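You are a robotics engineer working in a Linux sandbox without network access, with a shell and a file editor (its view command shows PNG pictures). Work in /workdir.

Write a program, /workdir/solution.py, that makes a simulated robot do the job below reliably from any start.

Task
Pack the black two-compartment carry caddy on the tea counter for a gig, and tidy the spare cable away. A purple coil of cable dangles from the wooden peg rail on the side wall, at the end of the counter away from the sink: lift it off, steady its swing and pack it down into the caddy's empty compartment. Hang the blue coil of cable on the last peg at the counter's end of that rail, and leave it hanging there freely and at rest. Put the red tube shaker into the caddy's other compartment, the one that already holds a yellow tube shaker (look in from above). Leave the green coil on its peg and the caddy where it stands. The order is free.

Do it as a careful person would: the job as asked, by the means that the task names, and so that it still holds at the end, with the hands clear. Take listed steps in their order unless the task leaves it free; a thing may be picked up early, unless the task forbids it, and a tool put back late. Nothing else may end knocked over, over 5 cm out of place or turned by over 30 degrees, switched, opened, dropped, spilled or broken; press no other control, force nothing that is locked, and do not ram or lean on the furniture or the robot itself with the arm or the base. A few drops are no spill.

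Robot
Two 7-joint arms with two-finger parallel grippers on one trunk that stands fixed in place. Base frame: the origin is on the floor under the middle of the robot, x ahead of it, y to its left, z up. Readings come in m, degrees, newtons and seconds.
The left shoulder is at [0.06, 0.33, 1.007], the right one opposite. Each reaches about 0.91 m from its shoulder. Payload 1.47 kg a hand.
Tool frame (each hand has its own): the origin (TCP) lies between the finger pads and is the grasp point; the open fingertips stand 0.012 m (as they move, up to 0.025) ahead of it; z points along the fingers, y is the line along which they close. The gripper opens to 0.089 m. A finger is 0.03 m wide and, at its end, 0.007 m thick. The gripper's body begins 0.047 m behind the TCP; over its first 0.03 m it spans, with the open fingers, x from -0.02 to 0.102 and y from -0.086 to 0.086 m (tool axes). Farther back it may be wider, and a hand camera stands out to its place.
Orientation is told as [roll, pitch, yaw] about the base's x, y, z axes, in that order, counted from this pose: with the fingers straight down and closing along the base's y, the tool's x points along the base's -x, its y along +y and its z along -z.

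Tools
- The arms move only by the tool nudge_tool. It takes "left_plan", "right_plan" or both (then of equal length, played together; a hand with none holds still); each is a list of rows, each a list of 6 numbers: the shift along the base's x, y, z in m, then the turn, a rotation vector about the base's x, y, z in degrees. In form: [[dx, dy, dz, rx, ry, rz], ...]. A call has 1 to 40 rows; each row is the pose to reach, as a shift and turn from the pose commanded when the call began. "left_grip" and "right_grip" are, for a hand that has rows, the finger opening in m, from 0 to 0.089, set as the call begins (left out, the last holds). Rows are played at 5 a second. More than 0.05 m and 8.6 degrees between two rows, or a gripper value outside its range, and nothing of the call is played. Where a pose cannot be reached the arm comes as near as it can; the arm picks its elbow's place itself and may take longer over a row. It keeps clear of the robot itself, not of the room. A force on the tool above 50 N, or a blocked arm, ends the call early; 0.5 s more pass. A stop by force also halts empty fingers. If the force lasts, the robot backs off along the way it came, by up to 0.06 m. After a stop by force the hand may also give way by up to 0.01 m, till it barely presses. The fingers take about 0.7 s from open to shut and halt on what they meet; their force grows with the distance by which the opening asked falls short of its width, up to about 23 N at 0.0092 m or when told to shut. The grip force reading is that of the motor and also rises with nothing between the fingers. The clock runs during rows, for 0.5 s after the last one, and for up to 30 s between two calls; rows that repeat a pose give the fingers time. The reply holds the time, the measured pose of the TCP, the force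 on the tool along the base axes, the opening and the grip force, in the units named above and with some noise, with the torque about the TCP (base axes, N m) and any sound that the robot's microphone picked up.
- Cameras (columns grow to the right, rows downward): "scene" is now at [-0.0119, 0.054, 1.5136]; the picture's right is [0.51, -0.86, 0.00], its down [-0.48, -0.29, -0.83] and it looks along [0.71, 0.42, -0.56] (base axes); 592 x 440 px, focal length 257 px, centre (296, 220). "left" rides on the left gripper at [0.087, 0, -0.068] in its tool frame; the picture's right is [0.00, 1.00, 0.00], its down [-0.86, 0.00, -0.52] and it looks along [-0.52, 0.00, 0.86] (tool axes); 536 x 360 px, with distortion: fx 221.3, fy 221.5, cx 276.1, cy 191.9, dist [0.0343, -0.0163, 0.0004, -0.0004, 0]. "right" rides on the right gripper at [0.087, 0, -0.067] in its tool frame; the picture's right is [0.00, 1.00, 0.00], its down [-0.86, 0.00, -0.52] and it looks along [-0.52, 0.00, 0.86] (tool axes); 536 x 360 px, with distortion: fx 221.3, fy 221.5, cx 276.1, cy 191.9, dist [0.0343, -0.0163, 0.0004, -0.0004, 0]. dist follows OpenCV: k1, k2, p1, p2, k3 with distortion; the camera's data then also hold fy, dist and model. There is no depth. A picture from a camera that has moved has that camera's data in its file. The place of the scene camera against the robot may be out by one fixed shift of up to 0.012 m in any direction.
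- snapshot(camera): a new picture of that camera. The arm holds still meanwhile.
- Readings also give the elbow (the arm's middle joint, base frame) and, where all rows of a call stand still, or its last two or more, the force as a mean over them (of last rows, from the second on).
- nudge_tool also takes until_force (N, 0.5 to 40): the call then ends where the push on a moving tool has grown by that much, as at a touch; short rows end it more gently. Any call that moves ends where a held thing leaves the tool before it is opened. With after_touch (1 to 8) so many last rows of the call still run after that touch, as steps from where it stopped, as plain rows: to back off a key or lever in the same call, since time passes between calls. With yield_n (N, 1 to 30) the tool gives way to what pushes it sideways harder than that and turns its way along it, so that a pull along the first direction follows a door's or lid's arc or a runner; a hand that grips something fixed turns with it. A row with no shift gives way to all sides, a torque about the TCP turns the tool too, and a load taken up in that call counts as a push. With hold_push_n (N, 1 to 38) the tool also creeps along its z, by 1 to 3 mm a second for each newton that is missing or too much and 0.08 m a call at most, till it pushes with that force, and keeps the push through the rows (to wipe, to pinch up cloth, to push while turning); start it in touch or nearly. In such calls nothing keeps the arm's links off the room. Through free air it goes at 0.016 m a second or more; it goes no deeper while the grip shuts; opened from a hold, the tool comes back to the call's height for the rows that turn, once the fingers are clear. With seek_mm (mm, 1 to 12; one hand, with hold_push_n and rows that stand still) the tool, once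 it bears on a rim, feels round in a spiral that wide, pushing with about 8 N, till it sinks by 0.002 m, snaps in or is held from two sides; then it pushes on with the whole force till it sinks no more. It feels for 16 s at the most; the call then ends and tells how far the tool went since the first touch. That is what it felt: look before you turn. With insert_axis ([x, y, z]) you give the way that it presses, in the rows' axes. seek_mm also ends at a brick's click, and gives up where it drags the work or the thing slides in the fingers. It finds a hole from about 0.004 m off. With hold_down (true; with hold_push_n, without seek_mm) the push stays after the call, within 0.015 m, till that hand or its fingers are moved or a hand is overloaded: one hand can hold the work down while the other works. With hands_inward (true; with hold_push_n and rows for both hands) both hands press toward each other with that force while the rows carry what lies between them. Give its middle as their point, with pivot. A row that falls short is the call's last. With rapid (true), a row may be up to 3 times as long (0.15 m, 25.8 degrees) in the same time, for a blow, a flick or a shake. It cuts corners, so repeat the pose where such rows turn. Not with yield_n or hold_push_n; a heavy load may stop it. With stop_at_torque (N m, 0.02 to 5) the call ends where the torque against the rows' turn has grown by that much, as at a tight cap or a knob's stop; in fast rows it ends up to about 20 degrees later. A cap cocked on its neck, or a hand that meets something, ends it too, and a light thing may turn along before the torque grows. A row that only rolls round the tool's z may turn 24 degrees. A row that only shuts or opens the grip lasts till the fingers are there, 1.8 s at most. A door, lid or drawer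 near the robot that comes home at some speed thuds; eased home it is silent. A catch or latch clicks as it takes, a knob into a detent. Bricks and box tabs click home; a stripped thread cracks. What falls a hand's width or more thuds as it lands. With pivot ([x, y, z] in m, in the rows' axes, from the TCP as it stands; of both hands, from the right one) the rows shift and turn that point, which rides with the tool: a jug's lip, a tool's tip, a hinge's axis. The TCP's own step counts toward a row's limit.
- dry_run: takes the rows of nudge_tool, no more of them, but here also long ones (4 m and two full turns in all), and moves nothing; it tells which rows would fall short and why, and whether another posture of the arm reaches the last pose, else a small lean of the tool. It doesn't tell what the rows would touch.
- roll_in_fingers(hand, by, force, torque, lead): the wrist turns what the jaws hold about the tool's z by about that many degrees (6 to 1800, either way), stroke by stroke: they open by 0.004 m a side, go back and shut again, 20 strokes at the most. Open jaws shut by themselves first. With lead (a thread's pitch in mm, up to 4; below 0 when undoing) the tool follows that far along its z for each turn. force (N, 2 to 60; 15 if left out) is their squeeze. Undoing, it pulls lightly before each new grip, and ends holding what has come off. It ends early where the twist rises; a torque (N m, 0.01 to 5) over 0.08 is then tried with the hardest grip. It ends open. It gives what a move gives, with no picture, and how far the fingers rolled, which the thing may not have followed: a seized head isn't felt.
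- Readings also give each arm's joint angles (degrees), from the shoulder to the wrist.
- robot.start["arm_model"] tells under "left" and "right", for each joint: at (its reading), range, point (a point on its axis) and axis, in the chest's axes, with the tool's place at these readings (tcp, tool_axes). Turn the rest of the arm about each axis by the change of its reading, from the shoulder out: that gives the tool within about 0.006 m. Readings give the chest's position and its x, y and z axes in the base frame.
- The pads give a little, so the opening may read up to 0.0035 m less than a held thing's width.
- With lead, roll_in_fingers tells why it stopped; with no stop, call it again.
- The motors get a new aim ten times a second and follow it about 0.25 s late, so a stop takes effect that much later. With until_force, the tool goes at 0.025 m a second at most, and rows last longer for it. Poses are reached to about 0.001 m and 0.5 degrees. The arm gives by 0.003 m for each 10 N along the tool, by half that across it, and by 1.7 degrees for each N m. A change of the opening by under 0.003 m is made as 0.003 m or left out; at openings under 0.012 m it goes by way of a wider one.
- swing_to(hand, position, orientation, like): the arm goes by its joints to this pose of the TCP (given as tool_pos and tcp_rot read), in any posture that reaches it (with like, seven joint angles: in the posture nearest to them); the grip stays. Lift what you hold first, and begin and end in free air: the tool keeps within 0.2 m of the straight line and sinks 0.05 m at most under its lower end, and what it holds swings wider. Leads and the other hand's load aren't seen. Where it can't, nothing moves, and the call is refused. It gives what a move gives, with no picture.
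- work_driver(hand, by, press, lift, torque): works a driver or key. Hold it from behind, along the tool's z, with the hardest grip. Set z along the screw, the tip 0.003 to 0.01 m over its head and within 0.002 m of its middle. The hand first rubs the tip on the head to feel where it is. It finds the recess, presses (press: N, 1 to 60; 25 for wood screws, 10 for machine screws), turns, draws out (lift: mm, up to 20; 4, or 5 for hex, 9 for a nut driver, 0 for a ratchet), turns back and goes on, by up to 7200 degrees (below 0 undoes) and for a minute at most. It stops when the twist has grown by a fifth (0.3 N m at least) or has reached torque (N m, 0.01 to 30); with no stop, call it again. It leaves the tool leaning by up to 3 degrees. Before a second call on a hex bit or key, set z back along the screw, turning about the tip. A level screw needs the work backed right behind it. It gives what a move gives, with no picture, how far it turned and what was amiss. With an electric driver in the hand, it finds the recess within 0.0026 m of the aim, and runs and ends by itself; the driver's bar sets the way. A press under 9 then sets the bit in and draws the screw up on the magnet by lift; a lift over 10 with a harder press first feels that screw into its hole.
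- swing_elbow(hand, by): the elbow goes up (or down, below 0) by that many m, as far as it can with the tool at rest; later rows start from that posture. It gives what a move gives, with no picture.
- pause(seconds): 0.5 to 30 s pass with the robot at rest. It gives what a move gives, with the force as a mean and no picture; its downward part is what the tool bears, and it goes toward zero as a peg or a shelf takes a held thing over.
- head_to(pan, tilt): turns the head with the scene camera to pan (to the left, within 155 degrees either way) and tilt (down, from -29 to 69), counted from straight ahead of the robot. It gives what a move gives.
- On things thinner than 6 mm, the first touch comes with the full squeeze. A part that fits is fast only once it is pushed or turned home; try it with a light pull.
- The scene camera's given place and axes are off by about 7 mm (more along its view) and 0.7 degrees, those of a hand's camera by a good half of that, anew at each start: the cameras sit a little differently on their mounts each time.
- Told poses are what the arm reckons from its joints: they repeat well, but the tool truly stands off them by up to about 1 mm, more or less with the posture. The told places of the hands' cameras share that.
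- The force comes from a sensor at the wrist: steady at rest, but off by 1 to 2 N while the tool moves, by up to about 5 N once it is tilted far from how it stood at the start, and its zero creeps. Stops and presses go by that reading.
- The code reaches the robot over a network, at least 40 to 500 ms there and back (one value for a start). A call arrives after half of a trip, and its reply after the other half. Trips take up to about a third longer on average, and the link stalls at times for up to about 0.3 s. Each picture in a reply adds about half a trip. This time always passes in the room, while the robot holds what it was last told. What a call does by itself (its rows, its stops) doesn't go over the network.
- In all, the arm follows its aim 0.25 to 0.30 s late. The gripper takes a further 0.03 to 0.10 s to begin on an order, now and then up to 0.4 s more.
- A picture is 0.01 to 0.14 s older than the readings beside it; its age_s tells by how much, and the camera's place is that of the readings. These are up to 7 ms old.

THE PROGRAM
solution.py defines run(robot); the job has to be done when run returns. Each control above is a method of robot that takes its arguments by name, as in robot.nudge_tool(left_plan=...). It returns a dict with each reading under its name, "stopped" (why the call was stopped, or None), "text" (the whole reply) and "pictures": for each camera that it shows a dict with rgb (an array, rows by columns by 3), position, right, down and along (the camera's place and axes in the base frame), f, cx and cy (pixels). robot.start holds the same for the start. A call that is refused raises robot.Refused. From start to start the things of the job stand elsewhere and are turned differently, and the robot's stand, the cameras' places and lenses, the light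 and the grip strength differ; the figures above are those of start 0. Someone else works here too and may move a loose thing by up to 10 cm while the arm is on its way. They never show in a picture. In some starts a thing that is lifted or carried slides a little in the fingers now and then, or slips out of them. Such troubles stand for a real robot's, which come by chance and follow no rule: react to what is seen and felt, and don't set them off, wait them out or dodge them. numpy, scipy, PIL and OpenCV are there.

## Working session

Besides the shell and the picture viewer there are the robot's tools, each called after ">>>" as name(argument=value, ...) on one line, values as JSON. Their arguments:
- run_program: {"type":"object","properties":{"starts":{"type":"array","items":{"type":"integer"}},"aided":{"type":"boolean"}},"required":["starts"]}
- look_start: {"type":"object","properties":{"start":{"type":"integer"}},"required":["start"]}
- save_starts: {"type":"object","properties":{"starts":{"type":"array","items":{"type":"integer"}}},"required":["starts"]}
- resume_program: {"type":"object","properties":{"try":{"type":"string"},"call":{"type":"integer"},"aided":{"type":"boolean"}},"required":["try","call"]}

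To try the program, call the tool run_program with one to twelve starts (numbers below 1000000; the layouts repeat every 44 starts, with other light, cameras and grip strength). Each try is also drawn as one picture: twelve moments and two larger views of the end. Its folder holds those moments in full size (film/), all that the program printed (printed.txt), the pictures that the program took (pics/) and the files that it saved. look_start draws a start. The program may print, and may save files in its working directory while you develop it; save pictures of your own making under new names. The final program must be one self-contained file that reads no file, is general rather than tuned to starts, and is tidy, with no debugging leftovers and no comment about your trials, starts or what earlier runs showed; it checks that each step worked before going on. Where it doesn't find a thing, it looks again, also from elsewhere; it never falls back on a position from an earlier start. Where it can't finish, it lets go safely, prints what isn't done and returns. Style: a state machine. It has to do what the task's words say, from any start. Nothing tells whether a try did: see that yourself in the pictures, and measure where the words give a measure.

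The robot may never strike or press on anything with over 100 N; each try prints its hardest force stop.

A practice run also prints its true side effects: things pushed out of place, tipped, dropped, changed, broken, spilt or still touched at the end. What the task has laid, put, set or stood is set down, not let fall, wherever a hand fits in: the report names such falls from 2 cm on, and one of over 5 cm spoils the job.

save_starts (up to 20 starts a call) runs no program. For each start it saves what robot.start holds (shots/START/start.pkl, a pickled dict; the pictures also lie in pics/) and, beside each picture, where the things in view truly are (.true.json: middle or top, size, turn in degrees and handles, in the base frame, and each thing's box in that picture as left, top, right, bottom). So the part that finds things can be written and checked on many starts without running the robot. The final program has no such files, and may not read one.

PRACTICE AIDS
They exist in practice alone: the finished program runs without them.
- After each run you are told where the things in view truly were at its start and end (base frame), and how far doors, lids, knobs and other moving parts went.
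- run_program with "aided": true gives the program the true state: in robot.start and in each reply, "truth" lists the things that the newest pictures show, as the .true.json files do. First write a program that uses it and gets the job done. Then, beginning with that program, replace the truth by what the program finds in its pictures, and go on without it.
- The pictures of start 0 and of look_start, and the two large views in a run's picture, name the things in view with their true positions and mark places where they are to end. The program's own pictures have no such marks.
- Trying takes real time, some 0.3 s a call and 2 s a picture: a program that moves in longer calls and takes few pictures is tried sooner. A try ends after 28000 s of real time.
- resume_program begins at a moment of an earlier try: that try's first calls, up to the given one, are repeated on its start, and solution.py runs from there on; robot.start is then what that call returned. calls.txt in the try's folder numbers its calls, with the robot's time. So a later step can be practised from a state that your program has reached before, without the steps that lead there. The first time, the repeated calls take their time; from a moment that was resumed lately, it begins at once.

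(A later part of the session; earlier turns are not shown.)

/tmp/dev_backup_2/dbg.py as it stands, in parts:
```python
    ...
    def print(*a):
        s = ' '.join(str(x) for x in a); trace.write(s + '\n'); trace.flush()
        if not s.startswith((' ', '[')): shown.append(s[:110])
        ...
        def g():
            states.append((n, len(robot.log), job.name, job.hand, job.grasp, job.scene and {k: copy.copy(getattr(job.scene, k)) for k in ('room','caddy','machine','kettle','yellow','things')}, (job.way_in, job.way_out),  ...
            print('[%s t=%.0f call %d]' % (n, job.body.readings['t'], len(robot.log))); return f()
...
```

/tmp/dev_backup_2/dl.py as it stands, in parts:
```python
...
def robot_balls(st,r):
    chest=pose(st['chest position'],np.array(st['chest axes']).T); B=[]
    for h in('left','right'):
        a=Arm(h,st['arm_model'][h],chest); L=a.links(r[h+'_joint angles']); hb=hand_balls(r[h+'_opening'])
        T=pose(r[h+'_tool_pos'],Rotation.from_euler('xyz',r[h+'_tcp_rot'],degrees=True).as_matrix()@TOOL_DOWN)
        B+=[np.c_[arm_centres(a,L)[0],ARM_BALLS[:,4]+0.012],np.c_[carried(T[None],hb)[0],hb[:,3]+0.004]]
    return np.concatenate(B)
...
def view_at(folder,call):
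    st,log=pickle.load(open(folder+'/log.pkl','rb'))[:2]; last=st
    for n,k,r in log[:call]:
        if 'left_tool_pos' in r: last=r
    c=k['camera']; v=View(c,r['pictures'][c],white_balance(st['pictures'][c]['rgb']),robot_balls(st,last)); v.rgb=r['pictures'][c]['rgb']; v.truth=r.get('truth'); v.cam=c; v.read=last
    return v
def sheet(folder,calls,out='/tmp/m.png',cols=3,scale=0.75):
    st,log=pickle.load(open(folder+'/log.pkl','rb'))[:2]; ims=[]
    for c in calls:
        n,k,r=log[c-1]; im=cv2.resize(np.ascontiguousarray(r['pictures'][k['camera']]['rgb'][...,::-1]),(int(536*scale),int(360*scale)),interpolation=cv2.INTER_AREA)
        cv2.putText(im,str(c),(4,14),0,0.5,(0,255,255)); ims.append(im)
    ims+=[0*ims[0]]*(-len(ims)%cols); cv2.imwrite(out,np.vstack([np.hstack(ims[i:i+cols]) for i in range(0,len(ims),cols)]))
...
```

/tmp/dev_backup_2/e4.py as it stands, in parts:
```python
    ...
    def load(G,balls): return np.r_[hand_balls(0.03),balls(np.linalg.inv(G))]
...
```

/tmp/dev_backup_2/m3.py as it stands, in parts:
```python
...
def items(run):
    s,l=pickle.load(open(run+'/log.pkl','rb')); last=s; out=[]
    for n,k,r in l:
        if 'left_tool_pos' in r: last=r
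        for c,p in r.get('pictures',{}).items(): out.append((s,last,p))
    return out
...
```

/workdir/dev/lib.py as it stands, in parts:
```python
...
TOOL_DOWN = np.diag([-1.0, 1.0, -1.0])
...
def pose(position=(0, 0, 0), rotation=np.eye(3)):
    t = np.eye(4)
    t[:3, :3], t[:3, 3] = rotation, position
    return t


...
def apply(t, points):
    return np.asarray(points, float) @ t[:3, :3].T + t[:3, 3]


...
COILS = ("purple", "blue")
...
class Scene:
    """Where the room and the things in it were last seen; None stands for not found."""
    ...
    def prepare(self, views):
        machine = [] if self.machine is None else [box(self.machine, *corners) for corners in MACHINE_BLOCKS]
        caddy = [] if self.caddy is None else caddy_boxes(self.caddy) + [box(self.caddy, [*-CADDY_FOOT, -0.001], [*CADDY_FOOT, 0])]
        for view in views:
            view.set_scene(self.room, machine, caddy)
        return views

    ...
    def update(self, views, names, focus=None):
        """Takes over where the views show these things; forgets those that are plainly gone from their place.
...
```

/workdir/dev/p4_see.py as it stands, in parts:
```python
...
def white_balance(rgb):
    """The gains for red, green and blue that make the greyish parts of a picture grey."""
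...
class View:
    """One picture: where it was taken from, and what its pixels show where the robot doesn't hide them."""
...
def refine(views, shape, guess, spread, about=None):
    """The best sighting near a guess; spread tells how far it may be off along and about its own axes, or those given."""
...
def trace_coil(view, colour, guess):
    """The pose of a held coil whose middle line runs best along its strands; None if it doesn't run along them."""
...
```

```bash
cd /workdir; for s in 16 14 93; do echo "== $s"; grep -v '^\[choose' runs/016_start$s/trace.txt | cut -c1-150 | tr '\n' ';' | sed 's/  */ /g' | cut -c1-3500; echo; done
```

```text
== 16
[orient t=0 call 0];[survey t=0 call 0];[plan t=25 call 10]; plan purple right 0.33;[approach t=25 call 10]; approach [-2. 0. -6.]; approach [0. 0. 0.];[take t=64 call 16]; there 0.6 0.55; width 0.024;[steady t=81 call 21]; in hand [10. 5. -0.] [5. 4. 3.];[carry t=83 call 24]; in hand [ 3. 2. -2.] [1. 1. 1.];[lower t=100 call 28]; lower True -0.0002 0.0 [ 1. 0.3 -1.4];[release t=109 call 30]; rest [ 16. 1. -10.] True; rest [ 0. -0. -0.] True;[plan t=120 call 36]; plan blue right 0.0;[approach t=120 call 36]; approach [-3. -5. 0.]; approach [-1. -1. 0.];[take t=143 call 42]; there 0.6 0.67; width 0.0269;[approach t=160 call 49]; approach [4. 4. 0.]; approach [-0. 0. 0.];[take t=173 call 55]; there 0.52 0.67; width 0.0272;[steady t=188 call 61]; in hand [1. 1. 2.] [-1. 1. -0.];[carry t=192 call 64]; in hand [0. 2. 2.] [-2. 1. 0.];[lower t=204 call 67]; lower True 0.0052 0 [ 1.1 -0.6 -1.3];[release t=213 call 69]; rest [ 5. -5. -3.] True; rest [0. 0. 0.] True;[plan t=224 call 75]; plan red right 0.43;[approach t=224 call 75]; approach [-9. -6. 0.]; approach [0. 0. 0.];[take t=262 call 81]; there 0.88 0.97; width 0.0476;[steady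 t=278 call 87]; in hand [ 5. -0. -8.] [-0. -2. -0.];[carry t=280 call 90];carry (red): stopped in row 24 (right hand): the held thing left the tool; the commanded pose is now the measured one;[recover t=292 call 91];[search t=295 call 94];the red thing wasn't found;[inspect t=357 call 115];[finish t=372 call 120];not done: the red shaker isn't in the yellow shaker's compartment;

== 14
[orient t=0 call 0];[survey t=0 call 0]; caddy [-0. 0. 0.] 0.0 0.87 1.0;[search t=34 call 12];[plan t=58 call 17]; plan purple left 0.24;[approach t=58 call 17]; approach [0. 1. 1.];[take t=85 call 22]; there 0.53 0.53; width 0.0295;[steady t=104 call 27]; in hand [ 3. -4. 5.] [1. 1. 0.];[carry t=106 call 30]; in hand [ 2. -4. 4.] [0. 1. 0.];[lower t=119 call 33]; lower True 0.0003 0.0 [ 0.6 0.7 -2.9];[release t=128 call 35]; rest [0. 0. 0.] True;[plan t=137 call 39]; plan blue left 0.0;[approach t=137 call 39]; approach [ 5. -5. 0.]; approach [0. 1. 0.];[take t=161 call 47]; there 0.54 0.67; width 0.0228;[steady t=178 call 53]; in hand [ 0. -2. 2.] [ 0. -0. 0.];[carry t=180 call 55]; in hand [-0. -0. -1.] [-0. 2. 0.];[lower t=198 call 59]; lower True 0.0029 0 [ 0.3 0.8 -2.9];[release t=209 call 61]; rest [-2. -4. -3.] True; rest [ 0. -0. -0.] True;[plan t=222 call 67]; plan red None inf; detour 1.69 1.51 left left;[approach t=222 call 67]; approach [0. 0. 0.];[take t=266 call 71]; there 0.04 0.83; width 0.0468;[steady t=285 call 77]; in hand: not seen; caddy [ 1. -2. 0.] 1.0 0.74 1.0;[carry t=287 call 80]; in hand [ 1. -0. -6.] [ 0. -0. 0.];[lower t=297 call 83]; lower True -0.0004 0 [ 0.3 0.8 -0.6];[release t=304 call 85]; rest [-9. -2. 0.] False; rest [-0. -0. 0.] False;[plan t=316 call 91]; plan red left 1.69;[approach t=316 call 91]; approach [8. 1. 0.]; approach [-0. -0. 0.];[take t=362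 call 97]; there 0.39 0.89; width 0.0475;[steady t=379 call 103]; in hand [-0. -0. -5.] [-0. 2. 0.]; caddy [0. 1. 0.] 1.0 0.76 0.98;[carry t=381 call 106]; in hand [ 9. 0. -5.] [-0. 7. 0.];carry (red): the left arm can't work there;[recover t=392 call 109];[steady t=392 call 109]; in hand [ 1. -0. 0.] [0. 0. 0.]; caddy [1. 1. 0.] 1.0 0.75 0.85;[carry t=395 call 112];carry (red): the left arm can't work there;[recover t=395 call 112];[steady t=395 call 112]; in hand [ 1. -0. -0.] [0. 0. 0.]; caddy [1. 1. 0.] 1.0 0.75 0.85;[carry t=399 call 115]; in hand [-10. -0. 1.] [-0. -6. 0.]; in hand [-1. 0. 2.] [0. 1. 0.];[lower t=415 call 120]; lower True 0.0053 0 [ 0.3 -0.1 -0.3];[release t=421 call 122]; rest [ 1. 2. -5.] False; rest [0. 0. 0.] False;[plan t=434 call 128]; plan red left 1.69;[approach t=434 call 128]; approach [-0. -1. 0.];[take t=465 call 131]; there 0.4 0.88; width 0.048;[steady t=482 call 137]; in hand [-1. -0. -5.] [0. 1. 0.]; caddy [1. 1. 0.] 1.0 0.76 0.93;[carry t=484 call 140]; in hand [ 9. 0. -6.] [ 0. 7. -0.];carry (red): the left arm can't work there;[recover t=495 call 143];[steady t=495 call 143]; in hand [ 2. 0. -3.] [ 0. -1. -0.]; caddy [1. 1. 0.] 1.0 0.74 0.85;[carry t=498 call 146];carry (red): the left arm can't work there;[recover t=498 call 146];[steady t=498 call 146]; in hand [ 1. 0. -0.] [-0. 0. 0.]; caddy [1. 1. 0.] 1.0 0.75 0.85;[carry t=501 call 149]; in hand [-9. -0. -1.] [-0. -6. 0.];[lower t=511 call 152]; lower True 0.0092 0 [ 0.1 -0.1 0.3]; lower True 0.0092 0 [0.2 0.2 0. ];[release t=519 call 155]; rest [-24. 0. -9.] False; rest [-0. 0. 0.] False;[plan t=531 call 161]; plan red left 1.69;[approach t=531 call 161]; approach [3. 0. 0.];[take t=562 call 164]; there 0.29 0.9; width 0.048;[steady t=579 call 170]; in hand [ 1. -0. -7.] [0.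 1. 0.]; caddy [ 1. -1. 0.] 1.0 0.74 1.0;[carry t=581 call 173]; in hand [ 9. -0. -6.] [ 0. 7. -0.];carry (red): the left arm can't work there;[recover t=591 call 176];[steady t=591 call 176]; in hand [ 1. -0. -1.] [ 0. 0. -0.]; caddy [1. 1. 0.] 1.0 0.74 0.84;[carry t=594 call 179];

== 93
[orient t=0 call 0];[survey t=0 call 0]; caddy [ 0. -0. 0.] 0.0 0.85 1.0;[plan t=34 call 12]; plan purple left 2.71;[approach t=34 call 12]; approach [ 8. 18. 11.]; approach [-1. 1. -2.];[take t=90 call 21]; there 0.5 0.52; width 0.0277;[steady t=108 call 26]; in hand [ 9. -8. -2.] [-0. 5. -0.]; caddy [-2. 3. 0.] 1.0 0.91 0.85;[carry t=110 call 29];carry (purple): the left arm can't work there;[recover t=110 call 29];[steady t=110 call 29]; in hand [-2. -1. 4.] [ 1. -1. 1.]; caddy [-2. 3. 0.] 1.0 0.91 0.85;[carry t=113 call 32];carry (purple): the left arm can't work there;[recover t=113 call 32];[steady t=113 call 32]; in hand [-2. -1. 4.] [ 1. -1. 1.]; caddy [-3. 2. 0.] 1.0 0.91 0.85;[carry t=116 call 35];carry (purple): the left arm can't work there;[recover t=116 call 35];[steady t=116 call 35]; in hand [-2. -1. 4.] [ 1. -1. 1.]; caddy [-2. 2. 0.] 1.0 0.91 0.85;[carry t=119 call 38];carry (purple): the left arm can't work there;[recover t=119 call 38];[steady t=119 call 38]; in hand [-2. -1. 4.] [ 1. -1. 1.]; caddy [-2. 3. 0.] 1.0 0.91 0.85;[carry t=122 call 41];carry (purple): the left arm can't work there;[recover t=122 call 41];[steady t=122 call 41]; in hand [-2. -1. 4.] [ 1. -1. 1.]; caddy [-3. 3. 0.] 1.0 0.91 0.85;[carry t=125 call 44];carry (purple): the left arm can't work there;[recover t=125 call 44];[steady t=125 call 44]; in hand [-2. -1. 4.] [ 2. -1. 1.]; caddy [-3. 3. 0.] 1.0 0.91 0.85;[carry t=128 call 47];carry (purple): the left arm can't work there;[recover t=128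 call 47];[steady t=128 call 47]; in hand [-2. -1. 4.] [ 2. -1. 2.]; caddy [-2. 3. 0.] 1.0 0.91 0.85;[carry t=130 call 50];carry (purple): the left arm can't work there;[recover t=130 call 50];[give_up t=130 call 50];letting go: nothing bears the thing, so it stays in the hand;[finish t=149 call 52];not done: the purple coil isn't packed in the caddy's empty compartment; the blue coil doesn't hang on the last peg; the red shaker isn't in the yello;
```

```bash
cd /workdir/dev; cat r7.py; python r7.py 016; python r7.py 01[0-5]
```

```text
from dl import *
import glob
# slips: where they happened (room frame), time since grip, and tool attitude
for f in sorted(sum([glob.glob('../runs/'+a+'*') for a in sys.argv[1:]],[])):
    st,log,states=pickle.load(open(f+'/log.pkl','rb'))
    for i,(n,k,r) in enumerate(log):
        if 'left the tool' in (r.get('stopped') or ''):
            s=[s for s in states if s[1]<=i][-1]; h=s[3]; R=np.linalg.inv(s[5]['room'])
            tk=[x for x in states if x[1]<=i and x[0]=='take'][-1]; th=tk[5]['things'][s[2]]
            g=[j for j in range(tk[1],i+1) if log[j][1].get(h+'_grip')==0][-1]
            rot=R[:3,:3]@Rotation.from_euler('xyz',r[h+'_tcp_rot'],degrees=True).as_matrix()@TOOL_DOWN
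            nxt=[x for x in states if x[1]>i and x[0] in('plan','search','finish')][0][5]['things'][s[2]]
            print(f[8:],s[0],s[2],'call',i+1,'from',apply(R,th[:3,3]),'at',apply(R,r[h+'_tool_pos']),'z',rot[:,2].round(1),'dt %.0f'%(r['t']-log[g][2]['t']),'->',None if nxt is None else apply(R,nxt[:3,3]))
016_start16 carry red call 91 from [ 0.375 -0.131  0.97 ] at [ 0.3   -0.209  1.129] z [ 0.2  0.  -1. ] dt 18 -> None
016_start4 take red call 164 from [0.419 0.025 0.97 ] at [0.401 0.003 1.063] z [ 0.6  0.8 -0.3] dt 4 -> [0.409 0.015 0.97 ]Traceback (most recent call last):
  File "/workdir/dev/r7.py", line 5, in <module>
    st,log,states=pickle.load(open(f+'/log.pkl','rb'))
    ^^^^^^^^^^^^^
ValueError: not enough values to unpack (expected 3, got 2)
```

```bash
cd /workdir/dev; python r7.py 01[2-5] 2>&1 | tail -8; cat ../runs/016_start16/calls.txt | sed -n 84,96p | cut -c1-200; python - <<'EOF'
from dl import *
st,log,states=pickle.load(open('../runs/016_start16/log.pkl','rb'))
for i in range(84,95):
    n,k,r=log[i]
    print(i+1,n,r.get('t'),r.get('right_tool_pos'),r.get('right_opening'),r.get('right_grasp_force'),r.get('text','')[:300] if i in(90,91) else '',[ (t['centre'],t.get('tilt')) for t in r.get('truth',[]) if t['name']=='tube shaker'])
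n,k,r=log[90]; print(len(k['right_plan']),np.round(k['right_plan'][-1],3))
EOF
```

```text
014_start51 carry red call 81 from [ 0.377 -0.107  0.97 ] at [ 0.303 -0.261  1.131] z [ 0.3  0.2 -0.9] dt 17 -> [ 0.261 -0.094  0.933]
014_start51 take red call 98 from [ 0.301 -0.064  0.933] at [ 0.303 -0.128  0.983] z [-0.   0.5 -0.9] dt 4 -> [ 0.304 -0.054  0.933]
014_start56 carry blue call 52 from [ 0.229 -0.102  0.921] at [-0.092 -0.117  1.355] z [ 0.1  1.  -0.2] dt 20 -> None
Traceback (most recent call last):
  File "/workdir/dev/r7.py", line 5, in <module>
    st,log,states=pickle.load(open(f+'/log.pkl','rb'))
                              ~~~~^^^^^^^^^^^^^^^^^^^
FileNotFoundError: [Errno 2] No such file or directory: '../runs/015_start56/log.pkl'
84 271.2 s snapshot
85 273.6 s nudge_tool
86 275.2 s nudge_tool
87 278.3 s nudge_tool
88 280.1 s pause
89 280.3 s snapshot
90 281.0 s snapshot
91 292.0 s nudge_tool
92 294.7 s pause
93 294.9 s snapshot
94 295.4 s snapshot
95 305.8 s nudge_tool
96 309.0 s nudge_tool
85 nudge_tool 273.6 [0.7949, -0.3279, 1.0121] 0.0476 27.9  [([0.792, -0.326, 0.97], 0), ([0.431, -0.584, 0.974], 0)]
86 nudge_tool 275.2 [0.7954, -0.3284, 1.0272] 0.0476 27.3  [([0.793, -0.327, 0.985], 1), ([0.431, -0.584, 0.974], 0)]
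87 nudge_tool 278.3 [0.782, -0.3208, 1.0817] 0.0476 27.4  [([0.78, -0.319, 1.04], 1)]
88 pause 280.1 [0.7821, -0.321, 1.082] 0.0476 27.7  [([0.78, -0.32, 1.04], 1)]
89 snapshot None None None None  [([0.78, -0.32, 1.04], 1)]
90 snapshot None None None None  [([0.78, -0.32, 1.04], 1)]
91 nudge_tool 292.0 [0.6872, -0.3307, 1.1291] 0.008 3.3 t: 292.0
left_tool_pos: [0.3189, 0.2638, 1.2298]
left_tcp_rot: [0.0, 0.0, 0.0]
left_ft_force: [0.1, -0.1, 0.0]
left_torque: [0.02, 0.0, 0.01]
left_opening: 0.0887
left_grasp_force: 0.2
left_joint angles: [71.8, -39.2, -27.6, 99.3, -18.9, 115.3, -138.6]
left_elbow: [0.036, 0.479, 1.263]
right_tool_po [([0.706, -0.32, 0.941], 88)]
92 pause 294.7 [0.6872, -0.3308, 1.1291] 0.0 20.9 t: 294.7
left_tool_pos: [0.3188, 0.2638, 1.2298]
left_tcp_rot: [0.0, 0.0, 0.0]
left_ft_force: [0.2, -0.1, 0.0]
left_mean force: [0.12, -0.11, 0.01]
left_torque: [0.01, 0.03, 0.02]
left_opening: 0.0887
left_grasp_force: 0.0
left_joint angles: [71.8, -39.2, -27.6, 99.3, -18.9, 115.3, -138.6]
left_elbo [([0.505, -0.005, 0.057], 124)]
93 snapshot None None None None  [([0.459, 0.026, 0.025], 91), ([0.431, -0.584, 0.974], 0)]
94 snapshot None None None None  [([0.434, 0.008, 0.024], 90), ([0.431, -0.584, 0.974], 0)]
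95 nudge_tool 305.8 [0.6706, -0.3174, 1.1678] 0.0 20.9  [([0.396, -0.022, 0.024], 90), ([0.431, -0.584, 0.974], 0)]
31 [  -0.123   -0.013    0.061   51.104  -13.832 -130.499]
```

View /workdir/runs/016_start16/film.png

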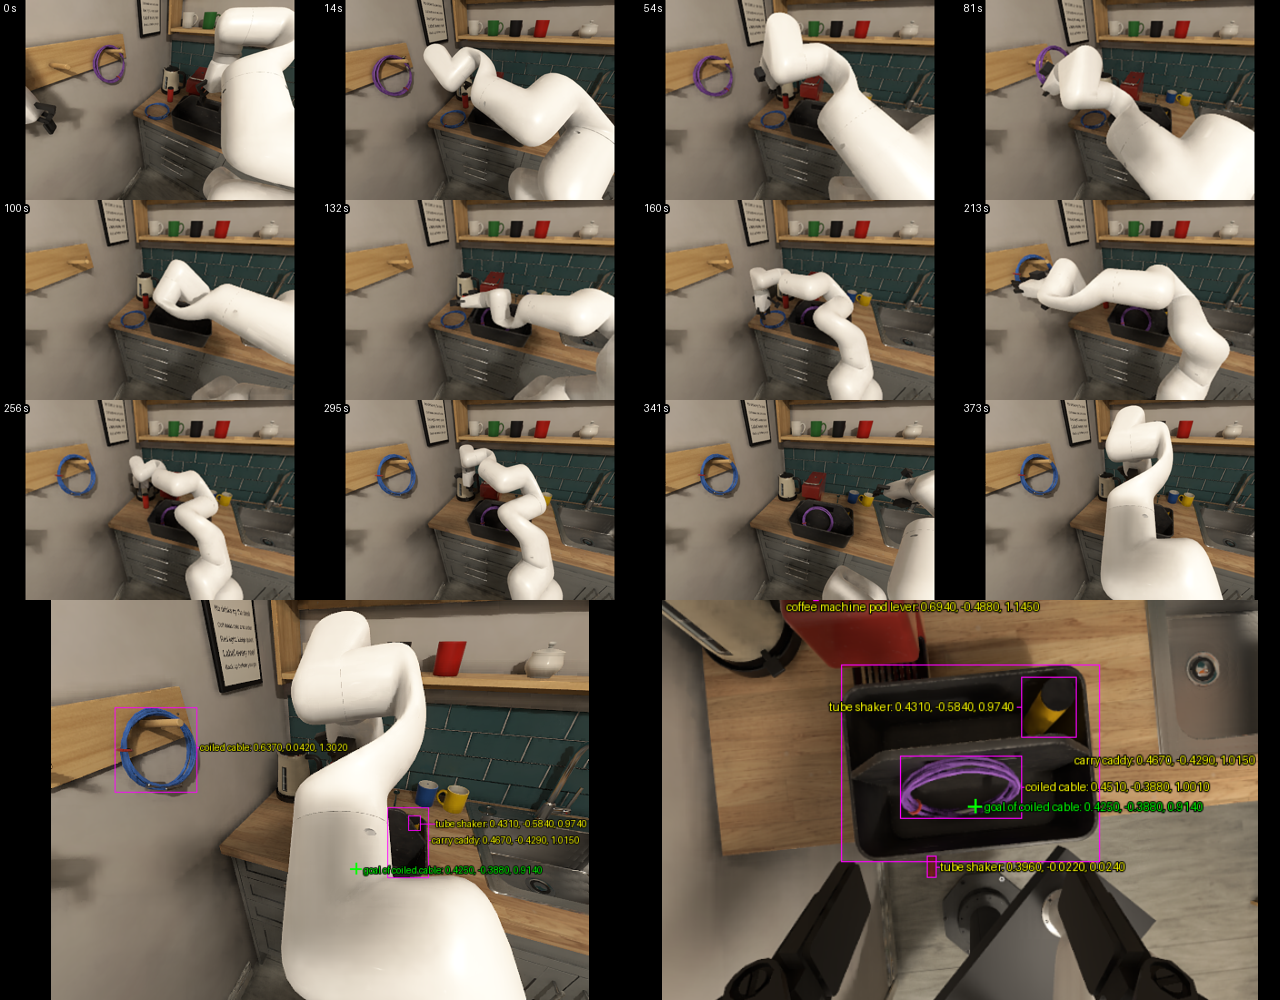

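```bash
cd /workdir/dev; python - <<'EOF'
from dl import *
sheet('../runs/016_start14',[79,82,105,108,111,117],scale=0.8)
st,log,states=pickle.load(open('../runs/016_start14/log.pkl','rb'))
for c in [79,82,105,108,111,117]:
    v=view_at('../runs/016_start14',c); r=v.read; h='left'
    T=pose(r[h+'_tool_pos'],Rotation.from_euler('xyz',r[h+'_tcp_rot'],degrees=True).as_matrix()@TOOL_DOWN)
    s=[s for s in states if s[1]<=c][-1]; g=np.linalg.inv(s[4]); s2=[s for s in states if s[1]>=c][0]; g2=np.linalg.inv(s2[4])
    print(c,[ (np.round(1000*apply(np.linalg.inv(T),t['centre'])),t['tilt']) for t in v.truth if t['name']=='tube shaker' and np.linalg.norm(t['centre']-T[:3,3])<0.08],np.round(1000*g[:3,3]),np.round(1000*g2[:3,3]),round(np.degrees(np.arccos(abs((T@g2)[2,2])))))
EOF
```

```text
Traceback (most recent call last):
  File "<stdin>", line 2, in <module>
  File "/workdir/dev/dl.py", line 76, in sheet
    n,k,r=log[c-1]; im=cv2.resize(np.ascontiguousarray(r['pictures'][k['camera']]['rgb'][...,::-1]),(int(536*scale),int(360*scale)),interpolation=cv2.INTER_AREA)
                                                                     ~^^^^^^^^^^
KeyError: 'camera'
```

View /tmp/m.png

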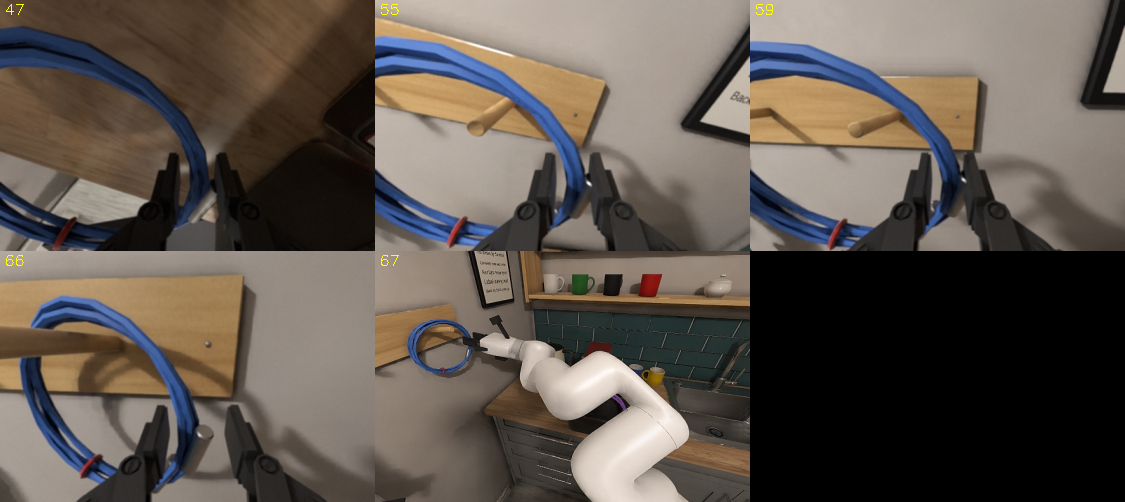

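```bash
cd /workdir/dev; cat > r13.py <<'EOF'
from dl import *
f='../runs/'+sys.argv[1]; st,log,states=pickle.load(open(f+'/log.pkl','rb')); C=[]
for c in range(int(sys.argv[2]),int(sys.argv[3])):
    if log[c-1][0]!='snapshot' or log[c-1][1]['camera']=='scene': continue
    s=[s for s in states if s[1]<c][-1]
    if s[0] not in('steady','carry'): continue
    v=view_at(f,c); r=v.read; h=s[3]; C.append(c)
    T=pose(r[h+'_tool_pos'],Rotation.from_euler('xyz',r[h+'_tcp_rot'],degrees=True).as_matrix()@TOOL_DOWN)
    g=np.linalg.inv(s[4]); s2=[s for s in states if s[1]>=c][0]; g2=np.linalg.inv(s2[4])
    print(c,s[0],[ (np.round(1000*apply(np.linalg.inv(T),t['centre'])),t['tilt']) for t in v.truth if t['name'] in('tube shaker','coiled cable') and np.linalg.norm(t['centre']-T[:3,3])<0.11],np.round(1000*g[:3,3]),np.round(1000*g2[:3,3]),round(np.degrees(np.arccos(abs((T@g2)[2,2])))))
sheet(f,C[:6],scale=0.75)
EOF
python r13.py 016_start14 75 120
```

```text
79 steady [(array([19., -0., 15.]), 0)] [20.  0. 14.] [20.  0. 14.] 0
83 carry [(array([20., -0., 15.]), 0)] [20.  0. 14.] [20.  0. 14.] 0
105 steady [(array([-5.,  1., 42.]), 0)] [-7. -0. 41.] [-7. -0. 41.] 0
109 carry [(array([-5., -0., 42.]), 12)] [-7. -0. 41.] [ 2.  0. 36.] 19
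111 steady [(array([-5., -0., 42.]), 12)] [ 2.  0. 36.] [ 2.  0. 36.] 19
114 steady [(array([-5., -0., 42.]), 12)] [ 2.  0. 36.] [ 2.  0. 36.] 19
118 carry [(array([-5.,  0., 42.]), 7)] [ 2.  0. 36.] [-8.  0. 37.] 6
```

View /tmp/m.png

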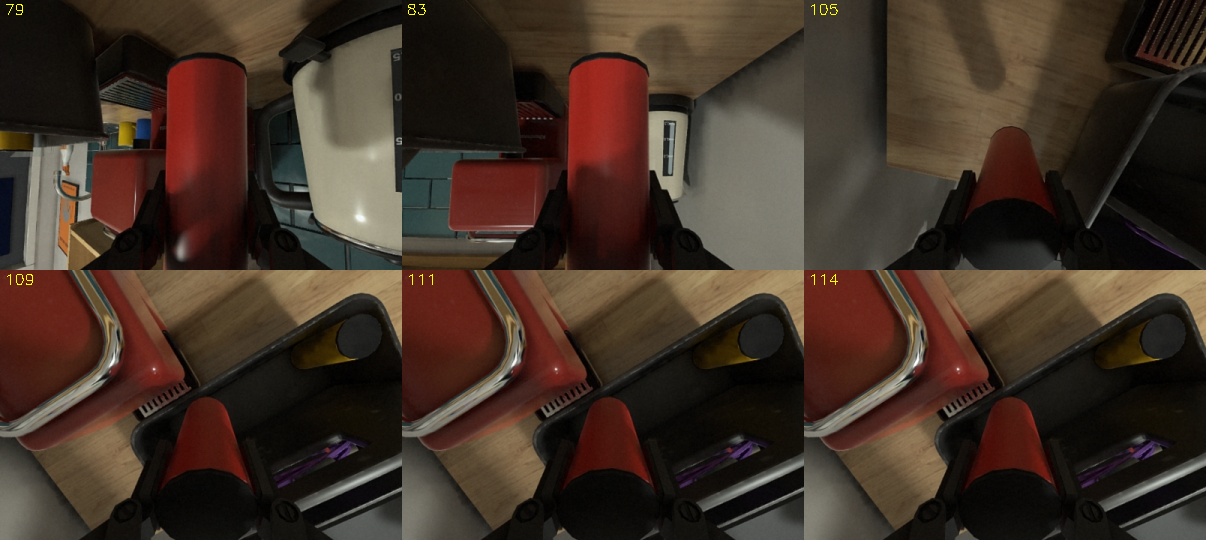

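```bash
cd /workdir/dev; cat > r14.py <<'EOF'
from dl import *
import glob
# collect in-hand cases: (folder, call, name, view, tool, believed grasp, true centre in tool, true tilt, scene)
cases=[]
for f in sorted(glob.glob('../runs/01[2-9]*')+glob.glob('../runs/0[2-9]*')):
    try: st,log,states=pickle.load(open(f+'/log.pkl','rb'))
    except Exception: continue
    last=st
    for c in range(1,len(log)+1):
        n,k,r=log[c-1]
        if 'left_tool_pos' in r: last=r
        if n!='snapshot' or k['camera']=='scene' or 'truth' not in r: continue
        s=[s for s in states if s[1]<c][-1]
        if s[0] not in('steady','carry'): continue
        h=s[3]; T=pose(last[h+'_tool_pos'],Rotation.from_euler('xyz',last[h+'_tcp_rot'],degrees=True).as_matrix()@TOOL_DOWN)
        t=[t for t in r['truth'] if t['name']==('tube shaker' if s[2]=='red' else 'coiled cable') and np.linalg.norm(t['centre']-T[:3,3])<0.11]
        if not t: continue
        pic={a:b for a,b in r['pictures'][h].items()}
        cases.append(dict(f=f[8:],c=c,name=s[2],state=s[0],h=h,T=T,grasp=s[4],centre=apply(np.linalg.inv(T),t[0]['centre']),tilt=t[0]['tilt'],scene=s[5],pic=pic,gains=white_balance(st['pictures'][h]['rgb']),balls=robot_balls(st,last)))
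pickle.dump(cases,open('/tmp/inhand.pkl','wb')); print(len(cases))
EOF
python r14.py; cat > r15.py <<'EOF'
from dl import *
cases=pickle.load(open('/tmp/inhand.pkl','rb'))
def prep(c):
    sc=Scene(c['scene']['room']); sc.__dict__.update(c['scene']); v=View(c['h'],c['pic'],c['gains'],c['balls']); sc.prepare([v]); return sc,v
if __name__=='__main__':
  for name in sys.argv[1:]:
    E=[]
    for c in cases:
        if c['name']!=name: continue
        sc,v=prep(c); T=c['T']; ex=T@np.linalg.inv(c['grasp'])
        found=trace_coil(v,name,ex) if name in COILS else trace_shaker(v,ex,T) if 'trace_shaker' in globals() else refine([v],sc.shapes['red'],ex,(0.009,0,0.009,0,7,0),about=T).pose
        if found is None: print(c['f'],c['c'],'none'); continue
        d0=1000*(apply(np.linalg.inv(T),ex[:3,3])-c['centre']); d1=1000*(apply(np.linalg.inv(T),found[:3,3])-c['centre'])
        tl=lambda p:np.degrees(np.arccos(abs(p[2,2])))-min(c['tilt'],180-c['tilt'])
        E.append([np.linalg.norm(d0),np.linalg.norm(d1),abs(tl(ex)),abs(tl(found))])
        if max(E[-1][:2])>8: print(c['f'],c['c'],c['state'],'before',d0.round(),round(tl(ex)),'after',d1.round(),round(tl(found)))
    E=np.array(E); print(name,len(E),'median',np.median(E,axis=0),'90%',np.percentile(E,90,axis=0),'max',E.max(axis=0))
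EOF
python r15.py red; python r15.py purple blue | tail -32
```

```text
278
012_start0 69 steady before [-2.  0.  1.] 0 after [  3.   0. -10.] 2
012_start0 72 carry before [-1.  0. -8.] -4 after [  3.   0. -11.] 0
012_start0 91 steady before [-5.  0.  1.] 0 after [ 1.  0. -9.] 3
012_start0 93 carry before [-5. -0.  1.] 0 after [ 1. -0. -9.] 3
012_start0 110 steady before [-6. -1.  2.] 0 after [ 0. -1. -8.] 3
012_start0 112 carry before [-5. -0.  1.] 0 after [ 1. -0. -9.] 3
012_start1 97 steady before [-4.  0. 18.] -1 after [ 3.  0. -5.] 11
013_start0 71 steady before [-3.  0.  1.] -1 after [  2.   0. -10.] 2
013_start0 73 carry before [-3.  0.  1.] -1 after [  2.   0. -10.] 2
013_start0 90 steady before [-2. -0. -1.] 0 after [ 2. -0. -8.] 3
013_start0 93 carry before [-2. -0. -0.] 0 after [ 8. -0. -9.] 3
013_start0 95 carry before [-2.  0. -1.] 0 after [  9.   0. -10.] 3
013_start1 69 steady before [-2. -0. -3.] 0 after [ 10.  -0. -11.] 4
013_start1 72 carry before [ 7. -1. -9.] -2 after [  6.  -1. -10.] -1
013_start2 84 carry before [ 1.  1. -0.] 0 after [11.  1. -5.] 6
013_start3 88 steady before [-0.  1.  0.] 0 after [ 6.  1. -7.] 1
013_start3 92 carry before [-4. -2. -3.] 0 after [  3.  -2. -15.] 3
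013_start3 94 carry before [-4. -1. -4.] 2 after [  5.  -1. -16.] 4
013_start40 76 steady before [-15.  -1.  -9.] 0 after [-6. -1. -1.] 3
013_start40 80 carry before [-15.  -1.  -9.] 0 after [-2. -1. -5.] 5
013_start40 103 steady before [-1.  1. -1.] 0 after [ 7.  1. -4.] 2
013_start40 119 steady before [ 2. -1. -2.] 0 after [ 8. -1. -0.] -4
014_start51 114 steady before [ 2.  1. -5.] 0 after [ 6.  1. -5.] -3
014_start51 117 carry before [ 2.  0. -6.] 1 after [ 16.   0. -13.] 3
014_start52 138 carry before [4. 1. 2.] 0 after [ 9.  1. -3.] 7
014_start55 76 steady before [ 6.  0. -3.] 0 after [ 8.  0. -3.] 1
014_start55 80 carry before [ 6. -0. -2.] 0 after [13. -0. -3.] 3
014_start57 77 steady before [ 3. -0. -4.] -1 after [  7.  -0. -10.] 1
014_start57 80 carry before [ 2. -0. -5.] 0 after [  6.  -0. -15.] 2
014_start57 82 carry before [ 2.  0. -4.] -1 after [  4.   0. -16.] -1
014_start61 80 steady before [-14.  -0.  -8.] 0 after [-5. -0. -1.] 2
014_start61 83 carry before [-6.  0. -7.] 0 after [ 3.  0. -8.] 0
014_start75 80 steady before [-8.  0.  1.] -1 after [-4.  0. -7.] 1
014_start75 83 carry before [-8.  0. -7.] -2 after [ 2.  0. -8.] 2
014_start79 83 steady before [5. 0. 0.] 0 after [ 9.  0. -4.] 0
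014_start79 86 carry before [ 5. -1. -1.] 0 after [15. -1. -6.] 4
016_start116 89 steady before [-1.  0. -0.] 0 after [-7.  0.  9.] 7
016_start116 114 steady before [-7. -0.  1.] 0 after [-7. -0. 11.] 11
016_start116 119 carry before [-6.  0. 11.] 5 after [3. 0. 3.] 3
016_start116 121 carry before [-7. -0. 10.] 7 after [ 2. -0.  3.] 5
016_start14 79 steady before [ 1.  0. -0.] 0 after [2. 0. 8.] 6
016_start14 109 carry before [-3.  0. -0.] 0 after [ 6.  0. -6.] 7
016_start14 111 steady before [ 6.  0. -6.] 7 after [ 7.  0. -6.] 7
016_start14 114 steady before [ 6.  0. -6.] 7 after [ 7.  0. -6.] 8
016_start14 118 carry before [ 7. -0. -6.] -7 after [-3. -0. -5.] -1
016_start14 120 carry before [ 7.  0. -6.] 5 after [-4.  0. -3.] 0
016_start14 143 carry before [-1. -1. -0.] 0 after [ 8. -1. -6.] 6
016_start14 145 steady before [ 7. -0. -6.] 6 after [10. -0. -9.] 6
016_start14 148 steady before [ 7. -0. -6.] 6 after [ 8. -0. -6.] 7
016_start14 152 carry before [ 7.  0. -6.] -7 after [-2.  0. -7.] -1
016_start14 176 carry before [-2.  0. -0.] 0 after [ 7.  0. -6.] 7
016_start14 178 steady before [ 7.  0. -7.] 7 after [ 9.  0. -7.] 7
016_start14 181 steady before [ 7.  0. -6.] 7 after [ 9.  0. -8.] 7
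016_start14 186 carry before [ 7. -0. -6.] -7 after [-2. -0. -7.] 0
016_start15 89 carry before [ 1. -0. -1.] 0 after [11. -0. -6.] 7
016_start15 91 carry before [ 1.  0. -1.] 0 after [13.  0. -6.] 7
016_start18 72 steady before [-8. -0.  4.] -1 after [-2. -0. -7.] 1
016_start18 76 carry before [ -5.  -0. -11.] 0 after [ 4. -0. -9.] 0
016_start19 74 steady before [-17.   0.  -8.] -1 after [-6.  0. -4.] 0
016_start19 78 carry before [-6. -1. -8.] 1 after [  3.  -1. -10.] 1
016_start22 89 steady before [ 0. -1. -3.] 0 after [ 9. -1. -6.] 7
016_start22 119 carry before [ 5. -1. -0.] 6 after [15. -1. -6.] 7
016_start22 121 carry before [5. 0. 1.] 6 after [15.  0. -6.] 6
016_start4 178 steady before [ 3.  0. -9.] 0 after [ 8.  0. -2.] 2
016_start4 182 carry before [ 3. -0. -9.] 0 after [ 1. -0. -4.] 0
016_start4 209 carry before [-2. -1.  0.] -1 after [10. -1. -7.] 3
016_start4 211 carry before [-2. -0.  1.] 0 after [10. -0. -6.] -3
016_start84 96 steady before [ 4.  2. -4.] 0 after [ 7.  2. -5.] 5
016_start84 100 carry before [ 3.  2. -5.] 0 after [ 7.  2. -5.] 5
016_start84 122 steady before [ 3. -1.  2.] 0 after [ 8. -1.  4.] 2
016_start84 126 carry before [ 3. -1.  2.] 0 after [11. -1.  5.] 6
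red 99 median [4.893 8.452 0.251 2.595] 90% [10.183 13.795  6.057  6.837] max [18.615 20.486  7.122 10.933]
016_start84 34 carry before [ 8.  1. -6.] -5 after [-0.  2.  7.] 2
016_start84 36 carry before [ 9.  1. -5.] -5 after [1. 2. 6.] 2
016_start93 28 steady before [-6.  6.  1.] 1 after [ 3. -2. -1.] -2
purple 98 median [9.495 7.461 2.755 2.395] 90% [29.782 17.744 25.763 14.484] max [29.782 24.483 25.763 17.98 ]
012_start0 46 steady before [ 6. -5.  1.] 0 after [ 7. -6.  1.] 2
012_start3 54 steady before [-5. -6.  1.] 0 after [ 2. -5.  5.] 2
012_start3 57 carry before [-4. -5. -2.] 0 after [ 3. -5.  6.] -2
012_start3 59 carry before [-4. -6. -3.] 1 after [ 3. -6.  6.] 3
013_start0 47 steady before [ 6. -5. -0.] 0 after [ 6. -7.  1.] 2
013_start0 51 carry before [ 6. -5. -6.] 2 after [ 6. -5. -5.] 2
013_start10 46 steady before [-3. -5. -1.] 0 after [-3. -4.  9.] 5
013_start10 49 carry before [-2. -5. -1.] 0 after [-3. -3.  9.] -5
013_start10 51 carry before [-2. -5. -1.] 0 after [-2. -4.  8.] 3
013_start2 57 carry before [-1. -5.  0.] 0 after [ 0. -8. 12.] -8
013_start2 59 carry before [-1. -5.  1.] 0 after [ 1. -7. 13.] 8
013_start3 54 carry before [-5. -7.  1.] 1 after [ 4. -5.  4.] -3
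013_start40 53 carry before [-7. -5.  0.] -1 after [-3. -4.  4.] -4
014_start48 53 carry before [-7. -6. -1.] 1 after [-6. -5. -1.] -3
014_start50 49 carry before [-3. -3. -2.] 0 after [-3. -1. -8.] -8
014_start51 55 carry before [ 7. -5. -4.] 1 after [ 5. -9.  7.] -7
014_start51 59 carry before [ 8. -5. -3.] 0 after [ 5. -9.  6.] 8
014_start55 50 steady before [ 7. -6. -0.] 0 after [ 7. -7.  5.] 4
014_start55 54 carry before [ 8. -5. -1.] 0 after [ 7. -6.  5.] -6
014_start56 50 steady before [ 6. -4. -2.] -1 after [ 1. -7. 11.] 14
014_start61 52 steady before [-6. -6. -0.] 0 after [ 3. -6.  2.] 5
014_start75 53 carry before [ 7. -5.  5.] 1 after [ 1. -9.  7.] -8
014_start75 55 carry before [ 7. -5.  6.] 1 after [ 4. -2. -0.] -5
014_start75 57 carry before [ 2. -5.  2.] -1 after [ 0. -7.  9.] 13
014_start79 57 steady before [-7. -7. -0.] 0 after [-1.  0. 10.] 1
014_start79 61 carry before [-1.  2.  6.] 1 after [1. 3. 8.] 0
016_start100 60 steady before [-4. -4.  0.] 0 after [ 2. -7.  4.] 4
016_start100 64 carry before [-5. -4. -0.] 0 after [ 1. -7.  4.] -5/workdir/dev/r15.py:14: RuntimeWarning: invalid value encountered in arccos
  tl=lambda p:np.degrees(np.arccos(abs(p[2,2])))-min(c['tilt'],180-c['tilt'])
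Traceback (most recent call last):
  File "/workdir/dev/r15.py", line 16, in <module>
    if max(E[-1][:2])>8: print(c['f'],c['c'],c['state'],'before',d0.round(),round(tl(ex)),'after',d1.round(),round(tl(found)))
                                                                            ~~~~~^^^^^^^^
ValueError: cannot convert float NaN to integer
```

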